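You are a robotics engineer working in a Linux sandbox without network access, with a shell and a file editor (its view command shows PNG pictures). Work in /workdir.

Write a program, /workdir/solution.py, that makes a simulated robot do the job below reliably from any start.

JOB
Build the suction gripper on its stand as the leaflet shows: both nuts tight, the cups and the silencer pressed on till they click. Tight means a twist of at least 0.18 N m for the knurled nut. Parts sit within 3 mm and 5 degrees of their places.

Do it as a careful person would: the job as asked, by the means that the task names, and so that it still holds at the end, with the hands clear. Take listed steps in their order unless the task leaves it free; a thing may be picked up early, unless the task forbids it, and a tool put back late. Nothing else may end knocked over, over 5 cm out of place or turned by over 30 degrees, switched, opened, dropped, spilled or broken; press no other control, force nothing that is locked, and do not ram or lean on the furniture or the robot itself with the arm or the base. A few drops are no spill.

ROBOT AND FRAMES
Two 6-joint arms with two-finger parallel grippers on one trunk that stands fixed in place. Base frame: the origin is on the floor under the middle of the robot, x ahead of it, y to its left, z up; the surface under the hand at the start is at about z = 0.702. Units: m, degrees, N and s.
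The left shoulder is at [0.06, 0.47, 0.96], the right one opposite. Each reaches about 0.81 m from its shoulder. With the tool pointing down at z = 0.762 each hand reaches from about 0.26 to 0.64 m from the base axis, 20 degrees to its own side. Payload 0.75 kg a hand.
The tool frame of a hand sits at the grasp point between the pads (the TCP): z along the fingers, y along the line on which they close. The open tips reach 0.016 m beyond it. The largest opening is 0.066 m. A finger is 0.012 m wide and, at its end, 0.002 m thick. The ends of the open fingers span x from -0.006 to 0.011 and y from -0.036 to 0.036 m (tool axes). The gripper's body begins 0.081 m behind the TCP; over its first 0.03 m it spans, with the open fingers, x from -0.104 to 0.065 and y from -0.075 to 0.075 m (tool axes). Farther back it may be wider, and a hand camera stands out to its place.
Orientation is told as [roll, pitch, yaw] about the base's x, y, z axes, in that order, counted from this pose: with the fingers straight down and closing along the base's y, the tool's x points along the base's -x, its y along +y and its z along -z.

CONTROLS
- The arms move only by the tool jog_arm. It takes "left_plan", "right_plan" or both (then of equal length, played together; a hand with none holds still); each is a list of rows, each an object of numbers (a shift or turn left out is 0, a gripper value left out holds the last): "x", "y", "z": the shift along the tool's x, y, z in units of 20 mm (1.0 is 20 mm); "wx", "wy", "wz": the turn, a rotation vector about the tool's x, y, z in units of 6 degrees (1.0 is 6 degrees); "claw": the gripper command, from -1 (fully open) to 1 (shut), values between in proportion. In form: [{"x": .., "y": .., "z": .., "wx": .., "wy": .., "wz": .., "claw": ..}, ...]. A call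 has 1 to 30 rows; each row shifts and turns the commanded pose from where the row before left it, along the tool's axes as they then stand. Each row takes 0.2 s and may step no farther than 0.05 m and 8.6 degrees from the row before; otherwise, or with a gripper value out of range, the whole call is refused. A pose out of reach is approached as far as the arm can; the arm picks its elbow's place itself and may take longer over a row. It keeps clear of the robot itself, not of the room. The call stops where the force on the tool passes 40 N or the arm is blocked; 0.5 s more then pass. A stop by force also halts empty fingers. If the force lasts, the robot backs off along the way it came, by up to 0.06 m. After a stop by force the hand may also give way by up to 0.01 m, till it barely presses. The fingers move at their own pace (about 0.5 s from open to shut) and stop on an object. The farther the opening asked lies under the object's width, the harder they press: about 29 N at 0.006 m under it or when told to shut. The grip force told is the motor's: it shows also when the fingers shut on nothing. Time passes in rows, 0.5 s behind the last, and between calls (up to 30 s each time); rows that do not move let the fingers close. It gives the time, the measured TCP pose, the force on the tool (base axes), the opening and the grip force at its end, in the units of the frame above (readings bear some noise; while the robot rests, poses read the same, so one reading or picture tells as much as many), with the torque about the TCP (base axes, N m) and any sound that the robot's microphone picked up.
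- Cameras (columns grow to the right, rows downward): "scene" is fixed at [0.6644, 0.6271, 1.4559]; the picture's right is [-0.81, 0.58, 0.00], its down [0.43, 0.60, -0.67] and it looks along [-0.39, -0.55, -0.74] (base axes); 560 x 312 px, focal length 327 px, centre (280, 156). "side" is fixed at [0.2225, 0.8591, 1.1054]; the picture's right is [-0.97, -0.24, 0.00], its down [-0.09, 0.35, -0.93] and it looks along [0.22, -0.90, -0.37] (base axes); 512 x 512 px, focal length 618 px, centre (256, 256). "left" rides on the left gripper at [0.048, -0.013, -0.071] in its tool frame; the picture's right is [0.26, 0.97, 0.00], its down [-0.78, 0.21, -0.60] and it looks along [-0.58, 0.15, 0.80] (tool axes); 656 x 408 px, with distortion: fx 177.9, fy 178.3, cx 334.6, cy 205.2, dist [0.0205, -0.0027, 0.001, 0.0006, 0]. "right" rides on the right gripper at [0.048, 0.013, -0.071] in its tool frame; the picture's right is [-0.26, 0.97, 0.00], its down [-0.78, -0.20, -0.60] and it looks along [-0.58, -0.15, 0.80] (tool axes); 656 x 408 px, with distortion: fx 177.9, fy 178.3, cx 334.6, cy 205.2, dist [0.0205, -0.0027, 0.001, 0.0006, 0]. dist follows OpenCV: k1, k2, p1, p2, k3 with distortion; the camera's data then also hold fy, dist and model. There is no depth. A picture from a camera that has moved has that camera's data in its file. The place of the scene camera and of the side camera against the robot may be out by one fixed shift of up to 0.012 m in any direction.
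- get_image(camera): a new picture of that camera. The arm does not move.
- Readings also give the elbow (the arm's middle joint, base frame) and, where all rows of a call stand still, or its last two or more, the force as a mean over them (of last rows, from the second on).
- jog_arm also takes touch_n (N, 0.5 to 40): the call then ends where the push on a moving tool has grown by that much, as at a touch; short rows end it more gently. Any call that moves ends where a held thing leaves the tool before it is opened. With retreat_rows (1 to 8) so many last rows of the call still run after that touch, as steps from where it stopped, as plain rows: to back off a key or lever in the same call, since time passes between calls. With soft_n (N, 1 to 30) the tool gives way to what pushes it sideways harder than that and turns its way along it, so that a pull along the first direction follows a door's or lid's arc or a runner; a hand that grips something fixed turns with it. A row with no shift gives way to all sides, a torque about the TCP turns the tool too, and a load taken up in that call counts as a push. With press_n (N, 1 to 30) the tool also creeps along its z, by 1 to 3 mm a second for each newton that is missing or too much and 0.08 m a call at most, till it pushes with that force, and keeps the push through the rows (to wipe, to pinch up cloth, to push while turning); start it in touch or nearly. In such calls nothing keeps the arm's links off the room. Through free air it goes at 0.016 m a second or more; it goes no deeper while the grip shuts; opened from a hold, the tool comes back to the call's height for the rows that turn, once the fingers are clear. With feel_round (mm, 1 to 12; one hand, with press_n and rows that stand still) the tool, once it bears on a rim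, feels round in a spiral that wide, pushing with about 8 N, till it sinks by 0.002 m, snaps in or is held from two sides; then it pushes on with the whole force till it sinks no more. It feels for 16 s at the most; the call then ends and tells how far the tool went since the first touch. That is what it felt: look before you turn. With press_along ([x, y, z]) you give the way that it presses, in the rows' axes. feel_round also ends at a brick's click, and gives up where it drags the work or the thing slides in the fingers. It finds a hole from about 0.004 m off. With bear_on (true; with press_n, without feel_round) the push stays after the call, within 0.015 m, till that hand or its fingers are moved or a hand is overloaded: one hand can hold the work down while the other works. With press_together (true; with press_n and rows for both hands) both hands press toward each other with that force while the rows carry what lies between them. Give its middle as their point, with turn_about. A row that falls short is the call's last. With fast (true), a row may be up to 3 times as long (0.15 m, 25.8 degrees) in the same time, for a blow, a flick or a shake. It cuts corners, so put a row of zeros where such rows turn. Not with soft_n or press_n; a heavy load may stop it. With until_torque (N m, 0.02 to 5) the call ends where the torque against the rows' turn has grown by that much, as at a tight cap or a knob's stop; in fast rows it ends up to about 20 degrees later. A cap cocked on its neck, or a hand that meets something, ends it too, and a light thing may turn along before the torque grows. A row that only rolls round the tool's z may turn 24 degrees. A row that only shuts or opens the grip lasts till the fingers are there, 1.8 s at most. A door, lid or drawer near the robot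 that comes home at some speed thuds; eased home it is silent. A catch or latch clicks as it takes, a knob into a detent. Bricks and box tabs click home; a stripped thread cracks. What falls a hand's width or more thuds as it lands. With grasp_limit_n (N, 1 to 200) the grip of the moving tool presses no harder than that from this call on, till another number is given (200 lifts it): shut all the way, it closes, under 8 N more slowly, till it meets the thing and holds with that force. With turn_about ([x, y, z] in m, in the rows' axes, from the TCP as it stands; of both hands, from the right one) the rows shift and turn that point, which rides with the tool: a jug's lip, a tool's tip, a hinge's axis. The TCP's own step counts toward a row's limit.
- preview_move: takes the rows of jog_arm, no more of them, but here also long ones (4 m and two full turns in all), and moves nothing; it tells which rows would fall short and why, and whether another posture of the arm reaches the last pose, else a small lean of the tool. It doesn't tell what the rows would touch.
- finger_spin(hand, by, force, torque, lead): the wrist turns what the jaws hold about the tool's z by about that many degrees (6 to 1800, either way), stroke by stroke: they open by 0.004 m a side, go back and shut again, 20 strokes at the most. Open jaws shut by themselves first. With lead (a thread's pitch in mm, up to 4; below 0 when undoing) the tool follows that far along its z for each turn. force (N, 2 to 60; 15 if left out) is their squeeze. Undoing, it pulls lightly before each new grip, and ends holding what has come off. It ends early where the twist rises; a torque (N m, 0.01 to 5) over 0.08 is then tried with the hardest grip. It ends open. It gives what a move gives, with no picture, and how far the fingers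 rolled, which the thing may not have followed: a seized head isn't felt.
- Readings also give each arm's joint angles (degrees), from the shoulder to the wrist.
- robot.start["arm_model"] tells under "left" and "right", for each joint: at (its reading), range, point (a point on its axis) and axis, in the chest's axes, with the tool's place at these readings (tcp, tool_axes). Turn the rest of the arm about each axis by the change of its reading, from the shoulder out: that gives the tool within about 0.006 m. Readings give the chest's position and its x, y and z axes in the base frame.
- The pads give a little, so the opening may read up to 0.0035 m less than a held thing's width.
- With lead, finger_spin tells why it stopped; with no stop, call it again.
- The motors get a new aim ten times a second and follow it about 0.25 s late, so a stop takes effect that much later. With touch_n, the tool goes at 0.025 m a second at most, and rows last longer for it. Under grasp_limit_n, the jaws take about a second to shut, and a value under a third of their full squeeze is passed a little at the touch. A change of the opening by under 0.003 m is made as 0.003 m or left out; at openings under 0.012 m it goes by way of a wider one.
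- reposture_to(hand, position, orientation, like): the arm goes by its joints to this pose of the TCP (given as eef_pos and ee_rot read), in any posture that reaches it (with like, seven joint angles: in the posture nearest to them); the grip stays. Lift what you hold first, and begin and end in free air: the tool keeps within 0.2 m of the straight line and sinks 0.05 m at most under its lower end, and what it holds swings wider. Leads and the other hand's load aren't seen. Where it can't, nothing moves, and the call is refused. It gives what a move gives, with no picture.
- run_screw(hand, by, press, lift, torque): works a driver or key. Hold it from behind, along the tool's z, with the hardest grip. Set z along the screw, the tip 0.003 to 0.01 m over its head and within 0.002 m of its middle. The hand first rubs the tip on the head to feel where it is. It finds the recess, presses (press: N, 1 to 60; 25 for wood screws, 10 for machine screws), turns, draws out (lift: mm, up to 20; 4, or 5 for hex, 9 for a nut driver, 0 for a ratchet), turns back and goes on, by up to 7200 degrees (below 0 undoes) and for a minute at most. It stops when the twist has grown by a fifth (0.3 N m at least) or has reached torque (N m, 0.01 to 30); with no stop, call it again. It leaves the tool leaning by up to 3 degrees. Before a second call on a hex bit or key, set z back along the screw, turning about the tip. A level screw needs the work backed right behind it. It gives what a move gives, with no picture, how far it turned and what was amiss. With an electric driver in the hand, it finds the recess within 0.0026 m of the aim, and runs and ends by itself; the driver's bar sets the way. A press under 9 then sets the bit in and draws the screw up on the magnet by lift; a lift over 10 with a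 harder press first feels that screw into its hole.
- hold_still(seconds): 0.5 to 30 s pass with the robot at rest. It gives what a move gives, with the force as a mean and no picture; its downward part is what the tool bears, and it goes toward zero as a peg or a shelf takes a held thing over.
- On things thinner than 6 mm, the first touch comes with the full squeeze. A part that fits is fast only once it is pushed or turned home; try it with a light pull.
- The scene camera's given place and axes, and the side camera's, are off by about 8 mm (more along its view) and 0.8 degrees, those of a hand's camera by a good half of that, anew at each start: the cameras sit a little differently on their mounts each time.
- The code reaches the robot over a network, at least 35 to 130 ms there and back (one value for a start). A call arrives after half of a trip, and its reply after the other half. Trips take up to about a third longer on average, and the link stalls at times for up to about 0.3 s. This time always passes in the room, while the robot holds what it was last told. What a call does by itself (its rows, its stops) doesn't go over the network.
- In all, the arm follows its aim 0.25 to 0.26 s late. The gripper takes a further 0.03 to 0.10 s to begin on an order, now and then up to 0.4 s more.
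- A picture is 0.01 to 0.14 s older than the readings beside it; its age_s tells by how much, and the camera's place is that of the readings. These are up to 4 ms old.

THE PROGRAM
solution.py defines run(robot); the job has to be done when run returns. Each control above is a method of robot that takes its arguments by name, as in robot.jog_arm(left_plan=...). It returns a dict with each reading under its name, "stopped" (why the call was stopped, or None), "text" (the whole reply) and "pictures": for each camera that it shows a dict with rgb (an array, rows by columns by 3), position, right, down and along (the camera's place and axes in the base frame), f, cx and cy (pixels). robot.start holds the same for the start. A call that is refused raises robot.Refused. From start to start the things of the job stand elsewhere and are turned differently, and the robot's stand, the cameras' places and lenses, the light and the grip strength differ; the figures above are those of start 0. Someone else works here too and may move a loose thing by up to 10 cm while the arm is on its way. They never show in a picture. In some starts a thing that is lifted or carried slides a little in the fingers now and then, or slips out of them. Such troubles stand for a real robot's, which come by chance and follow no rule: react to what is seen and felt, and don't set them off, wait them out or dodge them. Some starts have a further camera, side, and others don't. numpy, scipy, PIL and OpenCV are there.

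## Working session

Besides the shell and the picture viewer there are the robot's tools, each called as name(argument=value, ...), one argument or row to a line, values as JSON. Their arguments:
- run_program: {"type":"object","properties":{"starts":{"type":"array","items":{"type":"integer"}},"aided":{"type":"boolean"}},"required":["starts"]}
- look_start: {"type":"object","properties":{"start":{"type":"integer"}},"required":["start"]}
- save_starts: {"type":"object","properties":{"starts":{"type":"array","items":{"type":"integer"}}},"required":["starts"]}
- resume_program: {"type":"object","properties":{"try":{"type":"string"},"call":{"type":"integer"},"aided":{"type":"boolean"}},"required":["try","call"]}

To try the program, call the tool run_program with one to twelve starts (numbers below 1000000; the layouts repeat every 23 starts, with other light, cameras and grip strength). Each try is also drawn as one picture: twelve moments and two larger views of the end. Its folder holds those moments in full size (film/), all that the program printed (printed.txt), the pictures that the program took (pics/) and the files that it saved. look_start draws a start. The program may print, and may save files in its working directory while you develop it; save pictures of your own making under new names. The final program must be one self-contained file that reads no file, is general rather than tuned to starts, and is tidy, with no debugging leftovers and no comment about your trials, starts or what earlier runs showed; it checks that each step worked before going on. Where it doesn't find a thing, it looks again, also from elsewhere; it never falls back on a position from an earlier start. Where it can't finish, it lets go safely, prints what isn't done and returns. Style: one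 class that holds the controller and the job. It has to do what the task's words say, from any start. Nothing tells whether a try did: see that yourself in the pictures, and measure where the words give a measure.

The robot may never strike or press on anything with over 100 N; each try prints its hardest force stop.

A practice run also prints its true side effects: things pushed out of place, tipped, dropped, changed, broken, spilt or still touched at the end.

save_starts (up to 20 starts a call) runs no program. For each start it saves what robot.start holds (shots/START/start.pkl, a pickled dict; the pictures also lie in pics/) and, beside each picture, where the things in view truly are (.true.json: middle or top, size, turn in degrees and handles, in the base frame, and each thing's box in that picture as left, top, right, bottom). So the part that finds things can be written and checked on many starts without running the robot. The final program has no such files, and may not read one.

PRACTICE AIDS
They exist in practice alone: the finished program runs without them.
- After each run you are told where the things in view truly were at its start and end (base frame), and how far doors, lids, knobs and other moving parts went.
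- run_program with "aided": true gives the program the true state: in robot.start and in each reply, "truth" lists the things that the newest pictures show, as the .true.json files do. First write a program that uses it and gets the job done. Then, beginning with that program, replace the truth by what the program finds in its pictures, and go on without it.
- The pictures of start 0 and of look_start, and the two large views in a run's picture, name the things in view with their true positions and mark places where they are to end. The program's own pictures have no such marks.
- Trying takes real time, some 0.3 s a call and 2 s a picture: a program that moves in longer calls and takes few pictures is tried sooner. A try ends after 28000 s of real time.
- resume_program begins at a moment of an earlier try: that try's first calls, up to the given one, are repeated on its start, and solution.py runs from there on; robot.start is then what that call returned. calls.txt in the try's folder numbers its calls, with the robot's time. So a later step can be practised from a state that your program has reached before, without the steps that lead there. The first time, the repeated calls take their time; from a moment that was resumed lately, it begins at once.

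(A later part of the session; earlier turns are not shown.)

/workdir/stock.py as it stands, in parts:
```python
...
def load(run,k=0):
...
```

```bash
cd /workdir; cat lg.sh; W=200 ./lg.sh 020_start3 | grep -v 'hint\|closer\|manifold 0\|^ #' | cut -c1-230 | head -230
```

```text
#!/bin/bash
# lg.sh RUN [from-pattern] : condensed log
sed -n "/${2:-== seat}/,\$p" /workdir/runs/$1/log.txt | sed 's/np.float64//g; s/  */ /g; s/\[ /[/g; s/ \]/]/g' | cut -c1-${W:-190}
== seat 10 nut call 536 t 862 cpu 0
 route nut [308.3 -271.54 706.83] 9.6 right skew 0 toll 0.0 beta -20 h 8 (array([371.03, 80. , 702.]), array([0., 0., 1.]))
 nut 0.92/108 q0.71 [-0.7 -1.3 -3.2 3.5 7.3 0.1]
 nut 0.91/106 q0.61 [0.2 1. 1.2 3.2 -3.1 -0.4]
 shut nut miss [-3.51 0.67 2.69 0.13 -0.78 -0.27] w 24.2 31.0
 nut 0.63/64 q0.26 [0.8 -0.5 1.2 -1.5 -2.4 -0.2]
 TRUE knurled nut [2.98 2.39 3.38] tilt 3 est 3
 route nut held 7.3 right skew 0 toll 0.0 beta -22 h 11 (array([371.05, 80. , 702.]), array([0., 0., 1.]))
 nut 0.71/72 q0.44 [-0.2 -0.4 -0.3 -1.1 0.3 -0.]
 manifold BAD 1.00/11 q0.77 [-0.2 -0.1 -0.4 0.1 0.1 -0.1]
 TRUE knurled nut [4.32 2.33 2.81] tilt 4 est 2
 nut 0.91/92 q0.50 [0. 0.1 0.1 0.1 -0.2 0.]
 manifold BAD 0.91/10 q0.73 [-0.2 -0.1 -0.3 0.1 0.1 -0.1]
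 TRUE knurled nut [4.13 1.59 2.38] tilt 1 est 2
 put nut [2.77 4.1 2.45 0.69 -1.4 0.28]
 nut 0.96/102 q0.72 [-1.5 0.1 7.7 0.6 -0.3 -0.]
 route nut [372.25 84.04 718.99] 2.1 left skew 0 toll 0.0 beta 10 h 8 seat
 nut 0.89/105 q0.72 [0.9 2.1 -6.4 3.8 1.8 0.3]
 nut 0.91/106 q0.77 [0.5 -1.5 -2.7 -0.1 -0.5 -0.]
 shut nut miss [0.12 0.85 -0.46 -0.06 -0.2 -0.16] w 24.5 30.9
 nut 0.96/101 q0.89 [0.1 0.4 -1.3 -2.3 0.4 -0.]
 TRUE knurled nut [4.38 2.64 0.26] tilt 0 est 3
 route nut held 1.3 left skew 0 toll 0.0 beta 7 h 9 seat
 nut 0.96/101 q0.87 [0.3 -0.1 -0.4 -0.4 -0.1 -0.]
 TRUE knurled nut [2.58 2.72 1.39] tilt 3 est 0
 nut 0.90/95 q0.83 [0. -0. -0.1 -0.1 0.2 0.]
 TRUE knurled nut [1.96 2.88 2.14] tilt 2 est 0
 hover [-1.13 -0.13 15.34 -0.05 0.25 0.04] w 24.5
 landed [-1.19 1.82 -1.77 0.42 0.54 0.14] slow [0.79 -0.62] [-2.1, 2.0, -0.5]
 RUB nut 0 [3.7 -0.8 -2.42 -0.32 -0.27 0.44] [-1.7, 1.1, 2.0]
 nut 0.90/95 q0.79 [0. -0. 0. 1.2 1.3 0.]
 TRUE knurled nut [2.48 2.64 1.81] tilt 0 est 2
 pushed [2.18 -0.74 -5.81 1.1 1.3 0.5] [-8.4, 7.3, 6.3] []
 CHECK nut q 0.58 [0.27 -0.05 -0.94 0.23 1.5 0.01]
 window left 195.0 0.0
 manifold BAD 0.93/314 q0.95 [-0.3 -0.4 0. -0.4 0.5 -0.6]
 stroke 194 h 6.2 w 24.5 twist 0.02 [1.18 -1. -1.33] [5.6, -4.5, 1.8] [-0.12, 0.1, 0.11] []
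 stroke 195 h 5.7 w 23.9 twist -0.03 [0.92 -0.99 -0.69] [8.4, -6.0, 0.2] [0.04, 0.05, 0.06] []
 CHECK nut q 0.61 [0.22 -0.22 -0.15 -1.63 -1.7 0.]
 stroke 194 h 5.0 w 24.5 twist -0.05 [1.32 0.52 -0.12] [5.8, -4.8, -1.0] [-0.01, 0.06, 0.04] []
 stroke 195 h 4.5 w 23.9 twist -0.01 [1.75 -0.37 -0.18] [5.9, -4.2, 1.1] [-0.07, 0.1, 0.08] []
 CHECK nut q 0.55 [0.4 -0.19 -0.14 -1.21 -2.14 -0.]
 stroke 195 h 3.9 w 24.5 twist -0.01 [2.41 -0. 0.12] [5.6, -3.1, 1.1] [-0.03, 0.19, 0.08] []
 stroke 194 h 3.4 w 23.9 twist 0.01 [0.58 -1.6 -0.44] [4.7, -4.3, -2.3] [-0.19, 0.01, 0.1] []
 CHECK nut q 0.55 [0.19 -0.5 1.43 -1.54 -0.49 -0.]
 stroke 194 h 3.5 w 24.5 twist 0.03 [1.68 0.07 -0.43] [5.8, -4.1, 2.5] [-0.02, 0.2, 0.12] []
 stroke 195 h 3.0 w 23.9 twist -0.03 [1.55 -0.91 0.01] [5.9, -4.5, 0.7] [-0.1, -0.05, 0.06] []
 CHECK nut q 0.59 [0.41 -0.11 -0.72 -1.19 -1.82 -0.]
 stroke 195 h 2.1 w 24.5 twist 0.00 [2.19 0.3 -0.56] [3.4, -2.7, 0.4] [-0.1, 0.14, 0.09] []
 stroke 194 h 1.5 w 23.9 twist -0.00 [2.57 -0.72 0.68] [5.1, -4.4, 1.7] [0.02, 0.15, 0.09] []
 manifold BAD 0.89/283 q0.89 [0.5 -0.5 0.4 -0.4 -0.1 -0.9]
 CHECK nut q 0.62 [0.96 -0.38 -0.61 -1.9 -1.55 -0.02]
 stroke 194 h 0.7 w 23.9 twist 0.15 [0.44 0.89 -0.37] [1.9, -0.9, 0.5] [-0.14, -0.03, 0.24] []
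 stroke 23 h 0.2 w 23.9 twist 0.17 [-0.53 -0.32 -0.14] [-5.1, 4.2, -0.5] [0.0, -0.05, 0.26] []
 stroke 23 h 0.1 w 24.2 twist 0.03 [0.37 0.28 -0.27] [-4.4, 3.2, 0.3] [-0.03, -0.02, 0.12] []
 stroke 27 h 0.0 w 23.9 twist 0.20 [2.3 2.75 0.19] [-2.7, 2.1, 1.2] [0.0, -0.03, -0.27] ['stopped in row 6 (left hand): the torque grew by the amount asked; the commanded pose is now the measured one'
 stroke 23 h -0.0 w 24.5 twist 0.05 [0.36 -0.89 -0.14] [-7.0, 5.8, 2.9] [0.01, -0.07, 0.14] []
 stroke 3 h -0.1 w 24.2 twist 0.20 [1.4 1.57 0.63] [-2.3, 1.5, -0.6] [-0.01, 0.04, -0.04] ['stopped in row 3 (left hand): the torque grew by the amount asked; the commanded pose is now the measured on
 stroke 24 h -0.1 w 23.6 twist 0.09 [-4.44 -1.25 -1.25] [-6.0, 2.9, 4.6] [0.06, -0.05, 0.18] []
 stroke 4 h -0.2 w 24.2 twist 0.20 [1.02 2.33 0.1] [-3.5, 2.9, -0.1] [-0.01, -0.05, -0.12] ['stopped in row 3 (left hand): the torque grew by the amount asked; the commanded pose is now the measured o
 stroke 23 h -0.2 w 24.5 twist 0.10 [0.27 -0.2 2.12] [-6.8, 6.8, 1.2] [-0.01, -0.07, 0.19] []
 stroke 4 h -0.3 w 23.9 twist 0.20 [-0.15 4.56 -4.01] [5.3, -3.3, 2.2] [0.06, 0.03, -0.16] ['stopped in row 3 (left hand): the torque grew by the amount asked; the commanded pose is now the measured o
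 stroke 23 h -0.3 w 24.5 twist 0.14 [0.26 -0.3 -1.4] [-4.2, 2.3, 1.4] [-0.02, 0.01, 0.23] []
 CHECK nut q 0.56 [0.55 -0.26 0.1 -1.93 -0.85 0.]
 stroke 3 h -0.3 w 24.2 twist 0.20 [0.38 1.85 -0.74] [-1.3, 1.0, 0.5] [0.0, -0.02, -0.09] ['stopped in row 3 (left hand): the torque grew by the amount asked; the commanded pose is now the measured on
 stroke 23 h -0.3 w 24.5 twist 0.07 [1.93 -0.13 -0.57] [-6.7, 4.2, 0.5] [0.05, -0.03, 0.16] []
 stroke 3 h -0.4 w 24.2 twist 0.20 [1.89 1.17 3.1] [-4.0, 3.8, -0.8] [-0.02, 0.02, -0.16] ['stopped in row 3 (left hand): the torque grew by the amount asked; the commanded pose is now the measured on
 stroke 24 h -0.4 w 23.9 twist 0.15 [-4.13 -1.26 0.93] [-12.7, 7.3, 5.0] [0.06, 0.12, 0.24] []
 stroke 23 h -0.4 w 24.5 twist 0.10 [0.36 -0.39 0.58] [4.0, -2.8, 1.7] [0.05, 0.04, 0.19] []
 stroke 4 h -0.5 w 24.2 twist 0.20 [2.42 0.03 0.44] [-4.4, 2.3, -1.2] [-0.04, -0.03, -0.14] ['stopped in row 3 (left hand): the torque grew by the amount asked; the commanded pose is now the measured 
 stroke 23 h -0.5 w 24.5 twist 0.06 [2.27 0.19 0.16] [-1.5, 1.2, 4.0] [0.04, 0.14, 0.15] []
 stroke 22 h -0.6 w 24.5 twist 0.13 [1.28 0.03 0.62] [-1.8, -1.8, 0.4] [0.01, 0.08, 0.22] []
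 stroke 23 h -0.6 w 23.9 twist 0.07 [-4.03 -1.38 -0.71] [-4.8, 1.6, 3.0] [0.03, -0.03, 0.16] []
 stroke 23 h -0.7 w 24.5 twist 0.08 [0.97 0.26 0.95] [-2.6, 1.5, 0.1] [0.1, 0.09, 0.17] []
 stroke 23 h -0.8 w 24.5 twist 0.14 [1.27 0.06 0.51] [-1.6, -1.2, 0.0] [0.02, 0.09, 0.23] []
 stroke 23 h -0.8 w 24.5 twist 0.06 [0.77 0.08 1.37] [-3.5, 1.6, 0.0] [0.09, 0.03, 0.15] []
 stroke 23 h -0.9 w 24.5 twist 0.12 [2.17 0.07 1.04] [-3.4, 2.0, -0.2] [0.07, -0.01, 0.21] []
 stroke 23 h -0.9 w 24.5 twist 0.09 [0.97 0.19 0.6] [-4.7, 3.2, 0.6] [-0.07, -0.11, 0.18] []
 stroke 23 h -1.0 w 24.5 twist 0.15 [1.27 -0.02 -2.74] [-5.7, 3.1, -3.8] [-0.07, -0.09, 0.24] []
 stroke 23 h -1.0 w 24.5 twist 0.13 [1.17 -0.51 1.76] [-6.6, 4.1, 1.2] [0.01, -0.06, 0.22] []
 stroke 23 h -1.0 w 24.5 twist 0.14 [0.37 0.08 -0.05] [-0.1, -0.3, 0.1] [0.02, 0.07, 0.23] []
 stroke 23 h -1.0 w 24.5 twist 0.13 [1.17 -0.02 -2.24] [-6.4, 4.0, -3.9] [-0.08, -0.05, 0.22] []
 stroke 23 h -1.0 w 24.5 twist 0.11 [3.48 0.34 0.35] [-2.8, 1.7, -0.4] [0.06, -0.05, 0.2] []
 CHECK nut q 0.62 [0.14 -0.32 0.49 -1.6 1.98 0.01]
 stroke 23 h -0.8 w 24.5 twist 0.10 [2.24 -0.14 1.59] [-7.0, 4.0, -0.6] [-0.02, -0.05, 0.19] []
 stroke 23 h -0.8 w 24.2 twist 0.13 [-3.58 -1.41 -0.04] [-6.3, 2.3, 9.3] [0.06, 0.02, 0.22] []
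 stroke 23 h -0.9 w 24.5 twist 0.14 [2.07 0.35 0.64] [-2.1, 1.4, 0.6] [0.06, -0.01, 0.23] []
 stroke 22 h -0.9 w 24.5 twist 0.15 [2.59 0.12 1.61] [-2.4, 1.7, -0.2] [-0.06, 0.06, 0.24] []
 stroke 23 h -1.0 w 24.5 twist 0.10 [1.69 0.06 1.17] [-6.1, 4.2, -0.5] [0.0, -0.04, 0.19] []
 stroke 23 h -1.0 w 24.5 twist 0.15 [1.69 -0.12 0.98] [-0.5, -1.0, 3.4] [0.03, 0.1, 0.24] []
 stroke 23 h -1.0 w 24.5 twist 0.17 [1.3 0.06 0.98] [-4.0, 2.9, 0.7] [-0.01, -0.08, 0.26] []
 stroke 23 h -1.0 w 24.5 twist 0.15 [1.2 -0.24 1.28] [-2.3, 1.7, 2.3] [0.07, 0.15, 0.24] []
 stroke 22 h -1.0 w 24.5 twist 0.15 [2.4 0.04 0.57] [0.6, -1.6, 1.0] [0.06, 0.05, 0.24] []
 stroke 23 h -1.0 w 24.5 twist 0.19 [0.9 0.16 0.38] [-5.7, 3.0, -1.1] [-0.04, -0.03, 0.28] []
 stroke 23 h -1.0 w 24.5 twist 0.15 [-0.31 -0.42 0.88] [-7.5, 5.6, 0.5] [0.0, 0.0, 0.24] []
 stroke 23 h -1.0 w 24.5 twist 0.18 [0.89 0.07 0.88] [-3.7, 2.5, -0.4] [-0.06, -0.07, 0.27] []
 stroke 23 h -1.0 w 24.5 twist 0.13 [2.19 0.29 0.48] [2.1, -0.8, 4.0] [0.05, 0.12, 0.22] []
 stroke 23 h -1.0 w 24.5 twist 0.14 [-0.71 -0.5 0.58] [-3.3, 2.6, 2.6] [0.02, 0.03, 0.23] []
 stroke 23 h -1.0 w 24.5 twist 0.15 [1.4 0.15 0.88] [-5.5, 3.4, 0.1] [-0.09, -0.08, 0.24] []
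 stroke 23 h -1.0 w 24.5 twist 0.14 [2.3 -0.05 0.87] [-6.1, 4.7, 0.3] [-0.04, -0.07, 0.23] []
 CHECK nut q 0.50 [0.08 -0.35 0.8 -1.23 2.32 0.01]
 stroke 23 h -0.6 w 24.5 twist 0.19 [1.46 -0.19 0.5] [-4.6, 2.9, 1.7] [-0.02, 0.08, 0.28] []
 stroke 23 h -0.7 w 24.5 twist 0.16 [1.97 0.05 0.88] [-6.4, 4.4, 0.2] [0.02, -0.08, 0.25] []
 stroke 22 h -0.7 w 24.5 twist 0.22 [-0.39 -0.65 0.85] [-5.1, 3.8, -0.3] [-0.01, 0.06, 0.31] []
 stroke 23 h -0.8 w 24.5 twist 0.20 [1.01 -0.03 0.11] [-2.4, 0.9, 0.2] [0.01, 0.06, 0.29] []
 stroke 23 h -0.9 w 24.5 twist 0.20 [-0.18 -0.32 0.97] [-6.8, 5.3, 0.9] [-0.04, 0.09, 0.29] []
 stroke 23 h -0.9 w 24.5 twist 0.17 [1.01 0.29 -0.67] [-4.6, 1.9, -0.6] [0.0, 0.05, 0.26] []
 stroke 22 h -1.0 w 24.5 twist 0.17 [1.52 0.16 1.] [-6.6, 4.2, 0.1] [-0.04, -0.11, 0.26] []
 stroke 22 h -1.0 w 24.5 twist 0.20 [2.12 0.16 0.22] [-4.9, 2.5, 0.0] [0.0, 0.07, 0.29] []
 stroke 23 h -1.0 w 24.5 twist 0.18 [0.52 -0.02 0.62] [-5.0, 3.0, 0.3] [0.04, 0.04, 0.27] []
 stroke 23 h -1.0 w 24.5 twist 0.19 [0.62 -0.3 -0.28] [-8.2, 7.9, 1.8] [-0.04, -0.05, 0.28] []
 stroke 23 h -1.0 w 24.5 twist 0.17 [0.11 -0.32 0.92] [-5.7, 4.8, -0.3] [-0.01, 0.03, 0.26] []
 stroke 23 h -1.0 w 24.5 twist 0.19 [0.21 -0.42 1.12] [-4.0, 2.5, -0.8] [0.02, 0.1, 0.28] []
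 stroke 22 h -1.0 w 24.5 twist 0.23 [1.42 0.16 1.12] [-6.0, 5.2, 0.0] [0.0, 0.01, 0.32] []
 SETBACK a nut did not get tight []
 window left 195.0 0.0
 manifold BAD 0.93/311 q0.95 [-0.1 0.3 0.3 -0.4 0.1 -0.9]
 stroke 8 h 0.0 w 23.9 twist 0.20 [1.35 1.65 0.11] [1.4, -0.5, 0.4] [0.01, 0.05, -0.18] ['stopped in row 4 (left hand): the torque grew by the amount asked; the commanded pose is now the measured one'
 stroke 23 h -0.0 w 24.5 twist 0.18 [1.72 -0.32 2.54] [-4.8, 2.5, 3.4] [-0.05, 0.02, 0.27] []
 stroke 22 h -0.1 w 24.5 twist 0.16 [2.83 -0.16 2.5] [-5.9, 3.0, 2.9] [0.03, 0.01, 0.25] []
 stroke 23 h -0.1 w 24.5 twist 0.16 [1.32 -0.3 0.97] [0.6, 0.3, 1.7] [0.07, 0.03, 0.25] []
 stroke 22 h -0.2 w 24.5 twist 0.24 [1.42 0.16 0.83] [-3.9, 2.3, -0.2] [0.01, 0.07, 0.33] []
 stroke 23 h -0.3 w 24.5 twist 0.15 [2.11 0.29 0.29] [2.1, -2.7, 2.0] [0.1, 0.02, 0.24] []
 stroke 23 h -0.3 w 24.5 twist 0.20 [0.42 -0.21 0.76] [-8.1, 5.6, -1.0] [0.0, -0.01, 0.29] []
 stroke 23 h -0.4 w 24.5 twist 0.22 [0.82 -0.22 0.12] [-6.5, 5.3, -1.8] [-0.09, -0.02, 0.31] []
 stroke 23 h -0.5 w 24.5 twist 0.17 [0.92 -0.02 1.08] [-6.9, 5.4, 0.5] [-0.04, -0.07, 0.26] []
 stroke 22 h -0.5 w 24.5 twist 0.22 [1.93 0.15 0.95] [-6.4, 5.8, 0.2] [-0.03, 0.01, 0.31] []
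 stroke 23 h -0.6 w 24.5 twist 0.15 [1.62 -0.11 1.51] [-6.4, 4.6, -0.1] [-0.01, -0.07, 0.24] []
 stroke 22 h -0.7 w 24.5 twist 0.21 [0.92 -0.03 0.97] [-7.2, 4.8, 0.7] [-0.02, -0.07, 0.3] []
 stroke 22 h -0.7 w 24.5 twist 0.19 [3.02 0.35 0.63] [-5.3, 3.2, -0.3] [0.07, 0.04, 0.28] []
 stroke 22 h -0.8 w 24.5 twist 0.24 [3.23 0.63 0.59] [-6.7, 4.7, -0.6] [0.05, 0.01, 0.33] []
 stroke 23 h -0.8 w 24.5 twist 0.19 [1.42 -0.32 0.16] [-3.6, 3.0, 0.2] [0.09, 0.09, 0.28] []
 stroke 23 h -0.9 w 24.5 twist 0.27 [0.41 -0.52 1.02] [-3.1, 2.0, 1.2] [0.02, 0.1, 0.36] []
 stroke 22 h -1.0 w 24.5 twist 0.21 [-0.08 -0.34 0.58] [-5.1, 1.9, -0.7] [0.0, 0.01, 0.3] []
 CHECK nut q 0.49 [0.1 -0.27 0.76 -0.75 2.02 0.01]
 stroke 23 h -0.6 w 24.5 twist 0.20 [1.86 -0.1 -0.] [-6.4, 3.5, 0.1] [-0.01, -0.04, 0.29] []
 stroke 23 h -0.7 w 24.5 twist 0.13 [0.13 0.04 0.51] [-6.0, 4.8, 0.1] [-0.12, -0.05, 0.22] []
 stroke 22 h -0.7 w 24.5 twist 0.18 [1.15 -0.16 0.49] [-5.5, 3.4, -0.2] [-0.07, -0.04, 0.27] []
 stroke 22 h -0.8 w 24.5 twist 0.14 [0.16 0.06 0.15] [-5.3, 2.6, 0.3] [0.06, 0.05, 0.23] []
 stroke 22 h -0.9 w 24.5 twist 0.21 [0.56 0.06 0.82] [-4.9, 1.9, 0.3] [0.04, 0.02, 0.3] []
 stroke 23 h -0.9 w 24.5 twist 0.23 [0.66 -0.12 0.48] [-5.6, 3.3, -0.1] [-0.05, -0.01, 0.32] []
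 stroke 22 h -1.0 w 24.5 twist 0.22 [1.76 -0.03 -0.46] [-1.6, 0.0, 1.7] [0.03, 0.0, 0.31] []
 stroke 22 h -1.0 w 24.5 twist 0.26 [0.76 -0.02 0.55] [-4.6, 1.8, 0.4] [-0.03, 0.02, 0.35] []
== end call 1154 t 1725 cpu 6
== seat 14 red call 1154 t 1725 cpu 6
 route red [312.2 -88.53 718.46] 2.0 right skew 0 toll 0.0 beta 30 h 17 seat
 red 0.97/113 q0.81 [0.5 0.5 -0.8 -1. -1.3 0.]
 red 0.93/101 q0.73 [0. -0.2 0.3 0.1 0.4 0.]
 shut red miss [0.23 -0.88 -0.59 -0.29 -0.37 -0.1] w 23.2 5.0
 red 0.83/87 q0.60 [0.4 -0.4 0.3 -1.2 -1. 0.]
 TRUE red suction cup [3.58 2.01 0.33] tilt 1 est 2
 route red held 1.0 right skew 0 toll 0.0 beta 27 h 16 seat
 red 0.77/80 q0.53 [0.2 0.1 -0.4 -0.1 -0.3 0.2]
 TRUE red suction cup [1.91 1.14 0.76] tilt 1 est 0
 red 0.84/83 q0.55 [-0.2 -0.1 0.1 -0.3 0.2 0.]
 TRUE red suction cup [2.1 1.15 0.49] tilt 2 est 0
 hover [-0.66 1.36 17.08 -0.37 0.11 0.25] w 26.7
 landed [-1.26 -1.27 -1.03 -1.18 0.47 0.22] slow [0.7 0.72] [-5.5, -5.3, 1.7]
 RUB red 0 [1.16 5.58 -0.12 0.17 -0.43 0.78] [1.0, -0.2, 1.0]
 red 0.82/78 q0.53 [-0.2 -0.1 0.1 -0. -0.1 0.]
 TRUE red suction cup [2.72 1.26 -0.04] tilt 2 est 1
 pushed [0.91 6.38 -0.1 0.33 -0.7 0.97] [-5.6, -5.0, 6.1] []
 red 0.84/81 q0.53 [-0.1 -0.1 0. -0. 0. 0.]
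 TRUE red suction cup [2.7 0.81 0.75] tilt 1 est 1
 hover [-1.38 -1.4 17.8 -0.4 0.35 -0.] w 26.7
 landed [1.49 0.05 1.54 0.82 -0.6 -0.17] slow [0.69 0.72] [-0.7, -1.2, -0.2]
 RUB red 1 [1.58 0.43 -0.75 0.94 -0.97 0.28] [3.2, 1.5, -0.2]
 red 0.87/84 q0.53 [-0. -0.1 0. -0.1 0.1 0.]
 TRUE red suction cup [2.05 1.12 0.27] tilt 4 est 2
 pushed [2.7 1.74 0.58 1.33 -1.26 0.25] [-1.4, -1.7, 0.2] []
 red 0.85/82 q0.56 [-0.2 -0.1 0.1 0.2 -0.2 -0.]
 TRUE red suction cup [2.5 0.69 -0.23] tilt 2 est 0
 hover [1.98 -2.23 17.76 -0.05 -0.36 -0.2] w 26.7
 landed [0.1 -3.14 -0.32 -0.35 0.44 -0.15] slow [0.7 0.71] [-5.8, -5.1, 1.1]
 RUB red 2 [2.58 2.62 -1.47 1.19 -0.15 1.32] [-0.6, -0.6, 2.3]
 red 0.88/82 q0.56 [-0.5 -0.2 -0.1 -2.8 2.1 0.3]
 TRUE red suction cup [2.76 1.13 0.29] tilt 3 est 2
 pushed [2.15 1.89 -1.45 -1.51 1.65 1.69] [-3.3, -2.9, 4.2] []
 red 0.88/82 q0.56 [-0.3 -0. 0. -1.1 0.5 0.2]
 TRUE red suction cup [3.22 0.73 -0.29] tilt 4 est 4
 pushed [0.39 -0.17 -6.84 -3.07 2.7 1.87] [-3.5, -3.8, 2.3] []
 press 12 0 [0.68 0.89 1.83 1.29 0.06 0.31] [1.8, 2.5, 3.1] w 26.7 []
 red 0.84/78 q0.51 [-0.1 0. -0. 0.3 -0.3 -0.]
 TRUE red suction cup [2.53 0.99 0.28] tilt 3 est 2
 press 14 2 [0.65 -0.61 0.98 1.01 -0.44 0.39] [2.1, 3.3, 13.3] w 26.7 []
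 red 0.85/77 q0.51 [-0.1 -0.1 0.1 -0.1 0.1 0.]
 TRUE red suction cup [2.33 1.13 -0.02] tilt 2 est 1
 press 20 0 [-0.04 -0.94 0.04 0.56 -0.37 0.54] [5.6, 6.1, 15.0] w 26.7 ['heard: snap']
 red 0.85/77 q0.50 [-0. 0.1 0.1 0.2 -0.6 -0.]
 TRUE red suction cup [2.6 1.27 -0.36] tilt 2 est 1
 pressed True [0.04 -0.63 0.88 0.82 -1.05 0.58] [5.6, 6.1, 15.0] ['heard: snap']
 CHECK red q 0.60 [0.15 -0.04 0.47 -0.15 -0.33 -0.]
== end call 1218 t 1806 cpu 7
== seat 18 silencer call 1218 t 1806 cpu 7
 route silencer [684.64 312.97 708.3] 15.6 left skew 0 endwise beta 180 h 24 (array([371.08, 103.5 , 710.89]), array([-0. , -1. , -0.02]))
 silencer 1.00/141 q0.91 [-1.5 0.3 1.9 -3.6 1.7 -4.9]
 silencer 0.97/137 q0.81 [0.7 -0.2 -0.4 2.9 -1.3 4.8]
 shut silencer miss [-0.13 -0.28 -0.03 0.25 -0.13 0.08] w 46.8 31.0
 silencer 0.99/111 q1.01 [1.5 -0.7 -0.4 -1. 0.6 -2.2]
 TRUE silencer [2.38 3.64 1.22] tilt 90 est 91
 route silencer held 9.1 left skew 0 endwise beta -179 h 23 (array([371.08, 103.5 , 710.89]), array([-0. , -1. , -0.02]))
 silencer 1.00/116 q1.08 [0.1 -0. -0. 1. -0.8 -0.3]
 silencer 0.99/114 q0.99 [0.2 0. 0.3 0.5 0. -0.3]
 put silencer [2.72 3.76 0.47 0.79 -0.21 0.08]
 silencer 1.00/142 q0.95 [-1.6 0.1 2.7 2.8 0. -0.2]
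 seek silencer stage 0 [372.24 83.93 713.19]
 found silencer [370.95 83.3 711.6] axis [0.02 -1. 0.01] q 0.84
 route silencer [370.95 83.3 711.6] 4.6 right skew 0 toll 0.0 beta 55 h 30 seat
 SHORT path 1
 manifold BAD 1.00/13 q0.76 [-0.6 -0.5 -1.2 -0. 0.2 -0.1]
 silencer 1.00/138 q0.96 [-1.6 -0.4 0.3 0.1 0. 0.5]
 manifold 1.00/23 q0.79 [-0.8 0.1 -0.3 0.2 0.2 -0.2]
 silencer 1.00/142 q0.95 [0.4 -0.3 0.8 -0.8 0. 0.2]
 shut silencer miss [1.01 3.25 -2.07 -0.37 0.19 0.03] w 14.9 31.1
 silencer 0.98/104 q1.02 [0.2 0.4 0.1 1.7 0.1 0.2]
 route silencer held 2.6 right skew 0 toll 0.0 beta 40 h 30 seat
 silencer 0.84/81 q0.76 [0.2 0.5 -0.4 0.1 0. 0.]
 silencer 0.86/82 q0.65 [-0. -0.1 -0.1 0.1 -0.1 -0.]
 hover [2.77 0.18 22.98 0.32 -0.45 -0.26] w 14.9
 landed [4.85 2.01 1.9 0.62 -0.6 -0.37] slow [0.27 0.96] [-5.1, -3.1, 9.3]
 RUB silencer 0 [5.95 2.92 1.84 0.77 -0.92 0.61] [-2.4, -2.6, 11.1]
 silencer BAD 0.55/53 q0.23 [0.1 -0.2 -1.2 -1.9 0.9 -0.]
 silencer 0.71/63 q0.60 [0.3 -0.1 -2.4 -0.9 1.7 -0.]
 pushed [8.92 5.7 0.27 0.53 0.35 0.27] [-5.0, -3.6, 6.2] []
 silencer 0.86/83 q0.63 [-0.3 -0.1 0. 0.3 -0.7 -0.1]
 hover [-1.04 0.41 23.06 0.13 -0.7 -0.18] w 14.9
 landed [-1.71 -1.35 -0.47 -0.32 -0.73 -0.29] slow [0.28 0.96] [1.3, 0.1, 0.6]
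 RUB silencer 1 [-0.57 -0.15 -6.22 0.55 -1.15 -0.75] [-0.4, -0.6, 0.5]
 silencer 0.79/48 q0.54 [-0.1 0.2 -0.1 -0.1 -0.2 0.2]
 pushed [-0.29 0.02 -10.32 0.44 -1.71 -0.77] [-0.9, -0.3, 0.8] []
```

```bash
cd /workdir; W=260 ./lg.sh 020_start3 | grep -v 'hint\|closer\|manifold 0\|^ #' | tail -n +231 | cut -c1-260 | head -100; grep -n "stopped" runs/020_start3/calls.txt | tail; tail -3 runs/020_start3/calls.txt | cut -c1-300
```

```text
 press 12 0 [0.46 0.26 0.29 -0.16 -0.82 -0.3] [-7.1, -5.0, 6.9] w 14.9 []
 silencer 0.82/47 q0.57 [-0.1 0. 0. -0.1 -0.1 0.]
 press 14 2 [0.48 0.08 -0.65 -0.75 -0.92 -0.55] [3.4, 1.2, 12.9] w 14.9 ['heard: snap']
 silencer 0.76/35 q0.47 [-0. -0.1 -0.1 -1.2 0.4 -0.]
 pressed True [0.01 -0.36 -0.12 -2. -0.49 -0.54] [3.4, 1.2, 12.9] ['heard: snap']
 CHECK silencer q 0.34 [0.07 -0.01 -0.26 -0.18 -0.51 -0.]
== end call 1295 t 1915 cpu 11
== seat 12 green call 1295 t 1915 cpu 11
 seek green stage 0 [353.12 -9.8 713.68]
 found green [353.22 -10.71 714.31] axis [-0.44 -0.89 0.05] q 0.69
 route green [353.22 -10.71 714.31] 8.2 left skew 0 toll 0.0 beta -90 h 17 (array([424.87, 227.99, 712.31]), array([-0.86, -0.5 , 0.05]))
 green 0.99/141 q0.81 [0.3 -0. -1.5 0.4 -0.2 -0.4]
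 green 0.94/131 q0.72 [-0.3 0.5 0.4 0.3 -0.2 0.2]
 shut green miss [-0.38 0.7 -0.2 -0.3 -0.06 -0.03] w 18.6 4.8
 green 0.93/113 q0.62 [-0.2 0. 0.3 -1.8 0.7 0.8]
 TRUE green suction cup [3.18 1.27 -0.8] tilt 87 est 86
 route green held 6.9 left skew 0 toll 0.0 beta -45 h 17 (array([424.86, 227.99, 712.31]), array([-0.86, -0.5 , 0.05]))
 green 0.94/115 q0.63 [-0.2 -0.2 -0.2 -0.1 -0.1 -1.1]
 TRUE green suction cup [3.16 1.82 -0.35] tilt 88 est 87
 green 0.89/108 q0.58 [-0.1 -0.1 0.1 -0.1 0.3 -0.3]
 manifold BAD 1.00/9 q0.69 [0. 0.5 -0.5 0.1 0. -0.]
 TRUE green suction cup [2.9 1.5 -0.14] tilt 87 est 86
 put green [2.2 -1.49 0.52 -0.4 -0.31 0.02]
 green 0.96/136 q0.80 [1.9 -4.2 -0.7 0.3 -0.6 0.4]
 seek green stage 0 [415.11 214.35 713.02]
 manifold BAD 1.00/12 q0.83 [0.2 0.5 -0.7 0. 0. 0.]
 manifold BAD 0.94/15 q0.70 [2.1 1. -0.5 0.2 -0.2 0.1]
 found green [415.08 214.68 712.48] axis [-0.86 -0.5 0.03] q 0.64
 route green [415.08 214.68 712.48] 3.6 left skew 0 toll 0.0 beta 50 h 17 seat
 green 0.93/129 q0.71 [0.5 0.6 -0.4 -0.1 0.2 0.5]
 green 0.83/116 q0.62 [0.5 -0.1 -1.7 0.8 -1.5 -0.2]
 shut green miss [0.68 0.43 -0.24 -0.18 0.05 -0.26] w 18.3 4.3
 green 0.75/78 q0.36 [-0.5 -0.5 1.3 -0.1 0.2 0.7]
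 TRUE green suction cup [2.59 0.94 1.1] tilt 87 est 90
 route green held 1.9 left skew 0 toll 0.0 beta 37 h 17 seat
 green 0.75/79 q0.54 [-0.3 -0. 0.6 -2.3 -1.8 0.2]
 TRUE green suction cup [2.57 3.29 0.48] tilt 2 est 2
 green 0.87/94 q0.57 [-0.3 0.8 0.4 -0.4 -0.4 -0.]
 TRUE green suction cup [2.83 1.93 0.5] tilt 0 est 0
 hover [-0.45 -1.65 21.07 -0.37 -0.51 0.2] w 21.1
 landed [-1.2 3.08 -0.28 1.12 -0.23 0.11] slow [0.25 -0.97] [-3.1, 2.8, 0.2]
 RUB green 0 [0.46 -1.32 -1.73 -0.79 -0.86 -0.04] [-2.2, 3.0, 1.7]
 green 0.85/86 q0.53 [-0.3 0.9 0.3 -0.3 -0.1 -0.]
 TRUE green suction cup [3.32 1.23 0.28] tilt 0 est 2
 pushed [1.26 -1.24 -1.38 -1.38 -1.28 0.38] [-2.0, 1.1, 4.5] []
 green 0.89/88 q0.51 [-0.3 0.5 0.1 -0. -0.3 -0.]
 TRUE green suction cup [3.45 0.31 -0.76] tilt 1 est 2
 pushed [0.21 0.78 -4.32 -0.97 -1.61 0.4] [0.7, -1.0, 1.6] []
 green 0.96/89 q0.62 [-0.3 0.5 -0.1 0.7 0.2 -0.]
 TRUE green suction cup [3.98 -0.23 -0.6] tilt 0 est 1
 pushed [-0.41 1.51 -7.47 -0.3 -1.27 0.4] [-1.1, -0.4, 3.1] []
 press 12 0 [1.77 -0.24 1.59 -0.48 -0.46 0.18] [-9.6, 7.4, 9.4] w 21.1 []
 green 0.79/73 q0.56 [-0.1 0.2 0.2 0.7 0.5 0.]
 TRUE green suction cup [4.06 0.58 -0.62] tilt 3 est 0
 press 14 2 [1.07 0.99 1.47 0.94 -0.44 -0.22] [3.7, -2.7, 11.3] w 21.1 []
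 green 0.88/78 q0.51 [-0.2 0.4 0.2 0. -0. -0.]
 TRUE green suction cup [4.24 -0.53 -0.78] tilt 3 est 1
 press 20 0 [0.33 2.79 0.34 1.28 -0.96 -0.5] [1.3, -2.0, 14.7] w 20.8 []
 green 0.88/91 q0.56 [-0.2 0.1 0.8 -2.7 -0.6 -0.1]
 TRUE green suction cup [3.78 -0.72 -0.76] tilt 0 est 2
 press 20 3 [0.68 2.43 0.64 -1.28 -2.3 -0.76] [3.5, -2.9, 20.6] w 20.8 []
 green 0.90/94 q0.61 [-0.1 0.1 0.4 -0.4 0.5 -0.2]
 TRUE green suction cup [3.66 -0.74 -0.68] tilt 0 est 2
 press 27 0 [0.4 2.33 0.18 -1.68 -2.51 -1.36] [1.6, -1.8, 19.8] w 20.8 []
 green 0.92/98 q0.60 [-0.1 0. 0.9 0. 0.4 -0.1]
 TRUE green suction cup [3.73 -0.9 -0.67] tilt 0 est 3
 press 27 3.5 [0.33 2.5 0.72 -1.27 -3.12 -2.29] [4.8, -2.9, 26.4] w 20.8 []
 green 0.89/93 q0.57 [-0.1 0.1 0.7 -0.2 0.6 -0.1]
 TRUE green suction cup [4.14 -1.1 -0.78] tilt 1 est 3
 pressed False [-1.09 5.5 -8.6 -0.71 -2.95 -2.74] [4.3, -3.9, 22.9] []
 SETBACK a part did not click []
 route green held 1.8 left skew 0 toll 0.0 beta 35 h 13 seat
 green BAD 0.24/23 q-0.76 [0.1 -0.1 1.2 0.7 0.5 -0.]
 green BAD 0.51/69 q0.52 [-0.2 -5.6 8.4 -6.3 -2.8 0.1]
 TRUE green suction cup [3.71 -3.42 8.25] tilt 7 est 0
 green BAD 0.51/69 q0.51 [-0.4 -5.2 8.4 -6.5 -2.6 0.1]
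 green BAD 0.54/72 q0.52 [-0.3 -5.5 8.4 -6.3 -2.8 -0.1]
 TRUE green suction cup [3.72 -3.46 8.16] tilt 7 est 0
 SETBACK the part in the hand is not seen as it should be ['heard: pop']
 route green held 1.8 left skew 0 toll 0.0 beta 35 h 13 seat
 green BAD 0.56/75 q0.56 [-0.4 -5.2 8.4 -6.3 -2.5 0.8]
 green BAD 0.56/74 q0.56 [-0.5 -5. 8.4 -6.5 -2.5 1.]
 TRUE green suction cup [3.96 -3.44 8.19] tilt 7 est 0
 green BAD 0.53/71 q0.56 [-0.4 -5.7 8.3 -6.1 -2.9 0.5]
 green BAD 0.54/72 q0.57 [-0.5 -5.5 8.3 -6.2 -2.9 0.7]
 TRUE green suction cup [4.04 -3.45 8.31] tilt 7 est 0
 SETBACK the part in the hand is not seen as it should be []
FAILED 12 too many tries (the part in the hand is not seen as it should be)
1381 2043.2 s get_image
1382 2043.5 s get_image
1383 2044.7 s jog_arm
```

View /workdir/runs/020_start3/film.png

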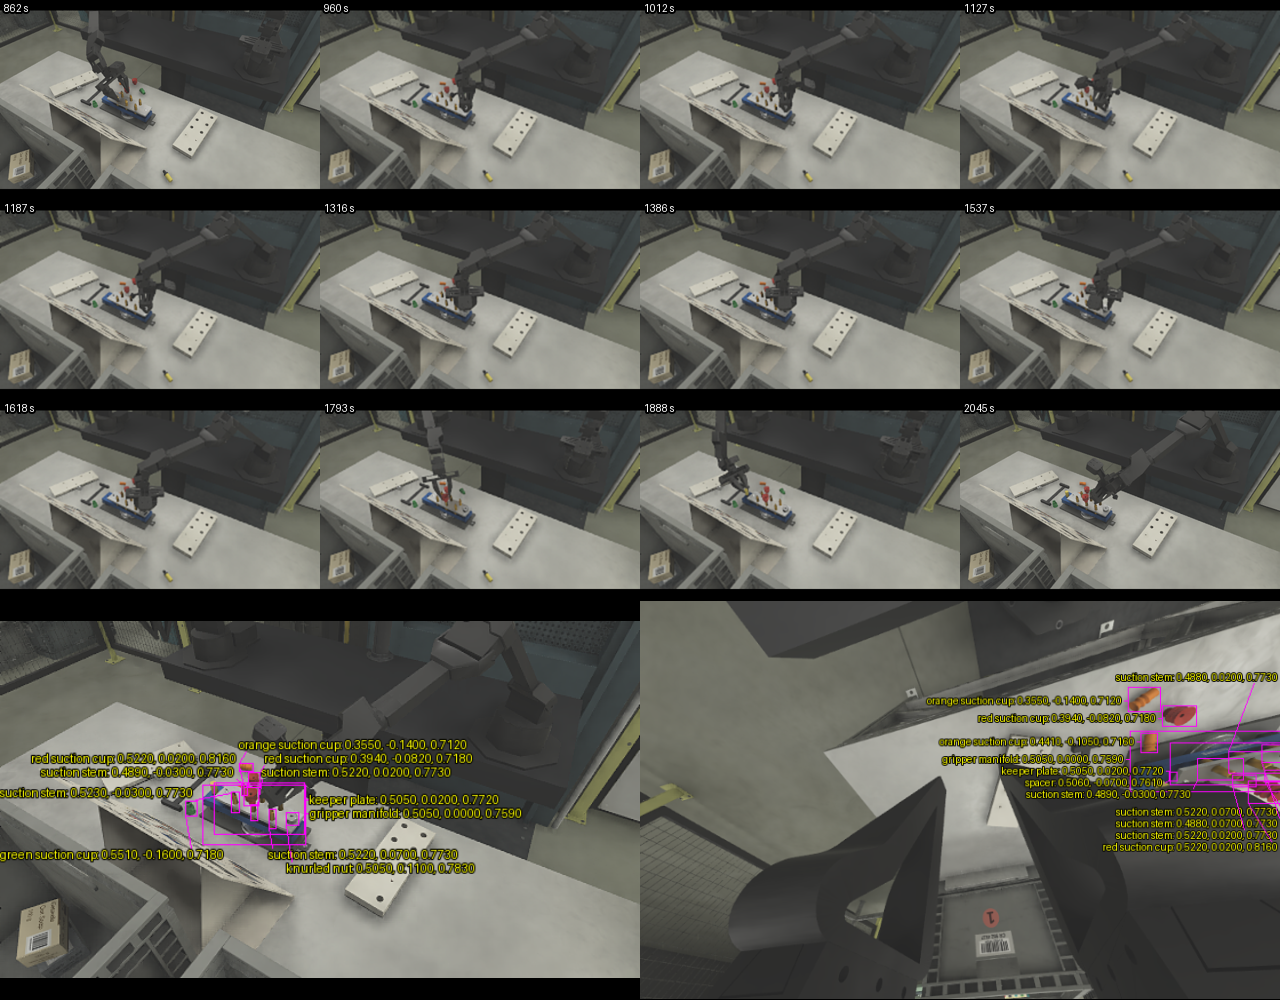

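```bash
cd /workdir; cat > /tmp/n.py <<'E'
import pickle,sys,numpy as np
def recs(run):
    f=open(f'/workdir/runs/{run}/tap.pkl','rb'); pickle.load(f)
    while 1:
        try: yield pickle.load(f)
        except EOFError: return
if __name__=='__main__':
    last=None
    for r in recs('020_start3'):
        if 575<r['n']<1160:
            t=[t for t in r['r'].get('truth') or [] if 'nut' in t['name']]
            if r['name']=='jog_arm' and 'until_torque' in r['kw'] or r['name']=='get_image':
                print(r['n'],r['name'][:3],len(r['kw'].get('left_plan',[])),[(x['centre'][2],x.get('turn')) for x in t],r['r'].get('left_moment',[0,0,0])[2],(r['r'].get('stopped') or '')[:20])
    print(t)
E
python3 /tmp/n.py | cut -c1-300 | head -150
```

```text
576 get 0 [(0.813, None), (0.714, None)] 0 
579 get 0 [(0.801, None), (0.714, None)] 0 
583 get 0 [(0.789, None), (0.714, None)] 0 
588 get 0 [(0.789, None), (0.714, None)] 0 
591 get 0 [(0.789, None), (0.714, None)] 0 
597 jog 27 [(0.788, None), (0.714, None)] 0.11 
605 jog 27 [(0.788, None), (0.714, None)] 0.06 
608 get 0 [(0.788, None), (0.714, None)] 0 
611 jog 27 [(0.787, None), (0.714, None)] 0.04 
619 jog 27 [(0.787, None), (0.714, None)] 0.08 
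622 get 0 [(0.787, None), (0.714, None)] 0 
627 jog 27 [(0.786, None), (0.714, None)] 0.08 
632 jog 27 [(0.786, None), (0.714, None)] 0.1 
635 get 0 [(0.786, None), (0.714, None)] 0 
640 jog 27 [(0.785, None), (0.714, None)] 0.12 
648 jog 27 [(0.784, None), (0.714, None)] 0.06 
651 get 0 [(0.784, None), (0.714, None)] 0 
656 jog 27 [(0.784, None), (0.714, None)] 0.09 
662 jog 27 [(0.783, None), (0.714, None)] 0.09 
665 get 0 [(0.783, None), (0.714, None)] 0 
669 jog 27 [(0.783, None), (0.714, None)] 0.24 
675 jog 4 [(0.783, None), (0.714, None)] 0.26 
679 jog 4 [(0.783, None), (0.714, None)] 0.12 
685 jog 27 [(0.783, None), (0.714, None)] -0.27 stopped in row 6 (le
693 jog 4 [(0.783, None), (0.714, None)] 0.14 
701 jog 27 [(0.783, None), (0.714, None)] -0.04 stopped in row 3 (le
709 jog 4 [(0.783, None), (0.714, None)] 0.18 
714 jog 27 [(0.783, None), (0.714, None)] -0.12 stopped in row 3 (le
722 jog 4 [(0.783, None), (0.714, None)] 0.19 
730 jog 27 [(0.783, None), (0.714, None)] -0.16 stopped in row 3 (le
738 jog 4 [(0.783, None), (0.714, None)] 0.23 
741 get 0 [(0.783, None), (0.714, None)] 0 
747 jog 27 [(0.783, None), (0.714, None)] -0.09 stopped in row 3 (le
753 jog 4 [(0.783, None), (0.714, None)] 0.16 
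759 jog 27 [(0.783, None), (0.714, None)] -0.16 stopped in row 3 (le
765 jog 4 [(0.783, None), (0.714, None)] 0.24 
770 jog 4 [(0.783, None), (0.714, None)] 0.19 
778 jog 27 [(0.783, None), (0.714, None)] -0.14 stopped in row 3 (le
784 jog 4 [(0.783, None), (0.714, None)] 0.15 
790 jog 4 [(0.783, None), (0.714, None)] 0.22 
794 jog 4 [(0.783, None), (0.714, None)] 0.16 
798 jog 4 [(0.783, None), (0.714, None)] 0.17 
802 jog 4 [(0.783, None), (0.714, None)] 0.23 
806 jog 4 [(0.783, None), (0.714, None)] 0.15 
810 jog 4 [(0.783, None), (0.714, None)] 0.21 
817 jog 4 [(0.783, None), (0.714, None)] 0.18 
825 jog 4 [(0.783, None), (0.714, None)] 0.24 
833 jog 4 [(0.783, None), (0.714, None)] 0.22 
839 jog 4 [(0.783, None), (0.714, None)] 0.23 
847 jog 4 [(0.783, None), (0.714, None)] 0.22 
851 jog 4 [(0.783, None), (0.714, None)] 0.2 
854 get 0 [(0.783, None), (0.714, None)] 0 
858 jog 4 [(0.783, None), (0.714, None)] 0.19 
862 jog 4 [(0.783, None), (0.714, None)] 0.22 
866 jog 4 [(0.783, None), (0.714, None)] 0.23 
871 jog 4 [(0.783, None), (0.714, None)] 0.24 
875 jog 4 [(0.783, None), (0.714, None)] 0.19 
879 jog 4 [(0.783, None), (0.714, None)] 0.24 
883 jog 4 [(0.783, None), (0.714, None)] 0.26 
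887 jog 4 [(0.783, None), (0.714, None)] 0.24 
893 jog 4 [(0.783, None), (0.714, None)] 0.24 
898 jog 4 [(0.783, None), (0.714, None)] 0.28 
903 jog 4 [(0.783, None), (0.714, None)] 0.24 
908 jog 4 [(0.783, None), (0.714, None)] 0.27 
914 jog 4 [(0.783, None), (0.714, None)] 0.22 
922 jog 4 [(0.783, None), (0.714, None)] 0.23 
928 jog 4 [(0.783, None), (0.714, None)] 0.24 
933 jog 4 [(0.783, None), (0.714, None)] 0.23 
936 get 0 [(0.783, None), (0.714, None)] 0 
941 jog 4 [(0.783, None), (0.714, None)] 0.28 
947 jog 4 [(0.783, None), (0.714, None)] 0.25 
952 jog 4 [(0.783, None), (0.714, None)] 0.31 
956 jog 4 [(0.783, None), (0.714, None)] 0.29 
961 jog 4 [(0.783, None), (0.714, None)] 0.29 
969 jog 4 [(0.783, None), (0.714, None)] 0.26 
976 jog 4 [(0.783, None), (0.714, None)] 0.26 
983 jog 4 [(0.783, None), (0.714, None)] 0.29 
987 jog 4 [(0.783, None), (0.714, None)] 0.27 
993 jog 4 [(0.783, None), (0.714, None)] 0.28 
1000 jog 4 [(0.783, None), (0.714, None)] 0.26 
1004 jog 4 [(0.783, None), (0.714, None)] 0.28 
1008 jog 4 [(0.783, None), (0.714, None)] 0.32 
1016 get 0 [(0.783, None), (0.714, None)] 0 
1022 jog 28 [(0.783, None), (0.714, None)] -0.18 stopped in row 4 (le
1030 jog 4 [(0.783, None), (0.714, None)] 0.27 
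1038 jog 4 [(0.783, None), (0.714, None)] 0.25 
1046 jog 4 [(0.783, None), (0.714, None)] 0.25 
1052 jog 4 [(0.783, None), (0.714, None)] 0.33 
1058 jog 4 [(0.783, None), (0.714, None)] 0.24 
1066 jog 4 [(0.783, None), (0.714, None)] 0.29 
1072 jog 4 [(0.783, None), (0.714, None)] 0.31 
1076 jog 4 [(0.783, None), (0.714, None)] 0.26 
1080 jog 4 [(0.783, None), (0.714, None)] 0.31 
1084 jog 4 [(0.783, None), (0.714, None)] 0.24 
1090 jog 4 [(0.783, None), (0.714, None)] 0.3 
1096 jog 4 [(0.783, None), (0.714, None)] 0.28 
1100 jog 4 [(0.783, None), (0.714, None)] 0.33 
1105 jog 4 [(0.783, None), (0.714, None)] 0.28 
1110 jog 4 [(0.783, None), (0.714, None)] 0.36 
1114 jog 4 [(0.783, None), (0.714, None)] 0.3 
1117 get 0 [(0.783, None), (0.714, None)] 0 
1119 jog 4 [(0.783, None), (0.714, None)] 0.29 
1123 jog 4 [(0.783, None), (0.714, None)] 0.22 
1127 jog 4 [(0.783, None), (0.714, None)] 0.27 
1131 jog 4 [(0.783, None), (0.714, None)] 0.23 
1135 jog 4 [(0.783, None), (0.714, None)] 0.3 
1139 jog 4 [(0.783, None), (0.714, None)] 0.32 
1146 jog 4 [(0.783, None), (0.714, None)] 0.31 
1152 jog 4 [(0.783, None), (0.714, None)] 0.35 
1158 get 0 [(0.783, None), (0.714, None)] 0 
[{'name': 'knurled nut', 'centre': [0.506, 0.11, 0.783], 'size': [0.026, 0.026, 0.014], 'yaw': -142.0, 'tilt': 0, 'foot_top_z': [0.776, 0.79]}, {'name': 'knurled nut', 'centre': [0.502, -0.314, 0.714], 'size': [0.026, 0.026, 0.014], 'yaw': -24.0, 'tilt': 90, 'foot_top_z': [0.696, 0.732]}]
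```

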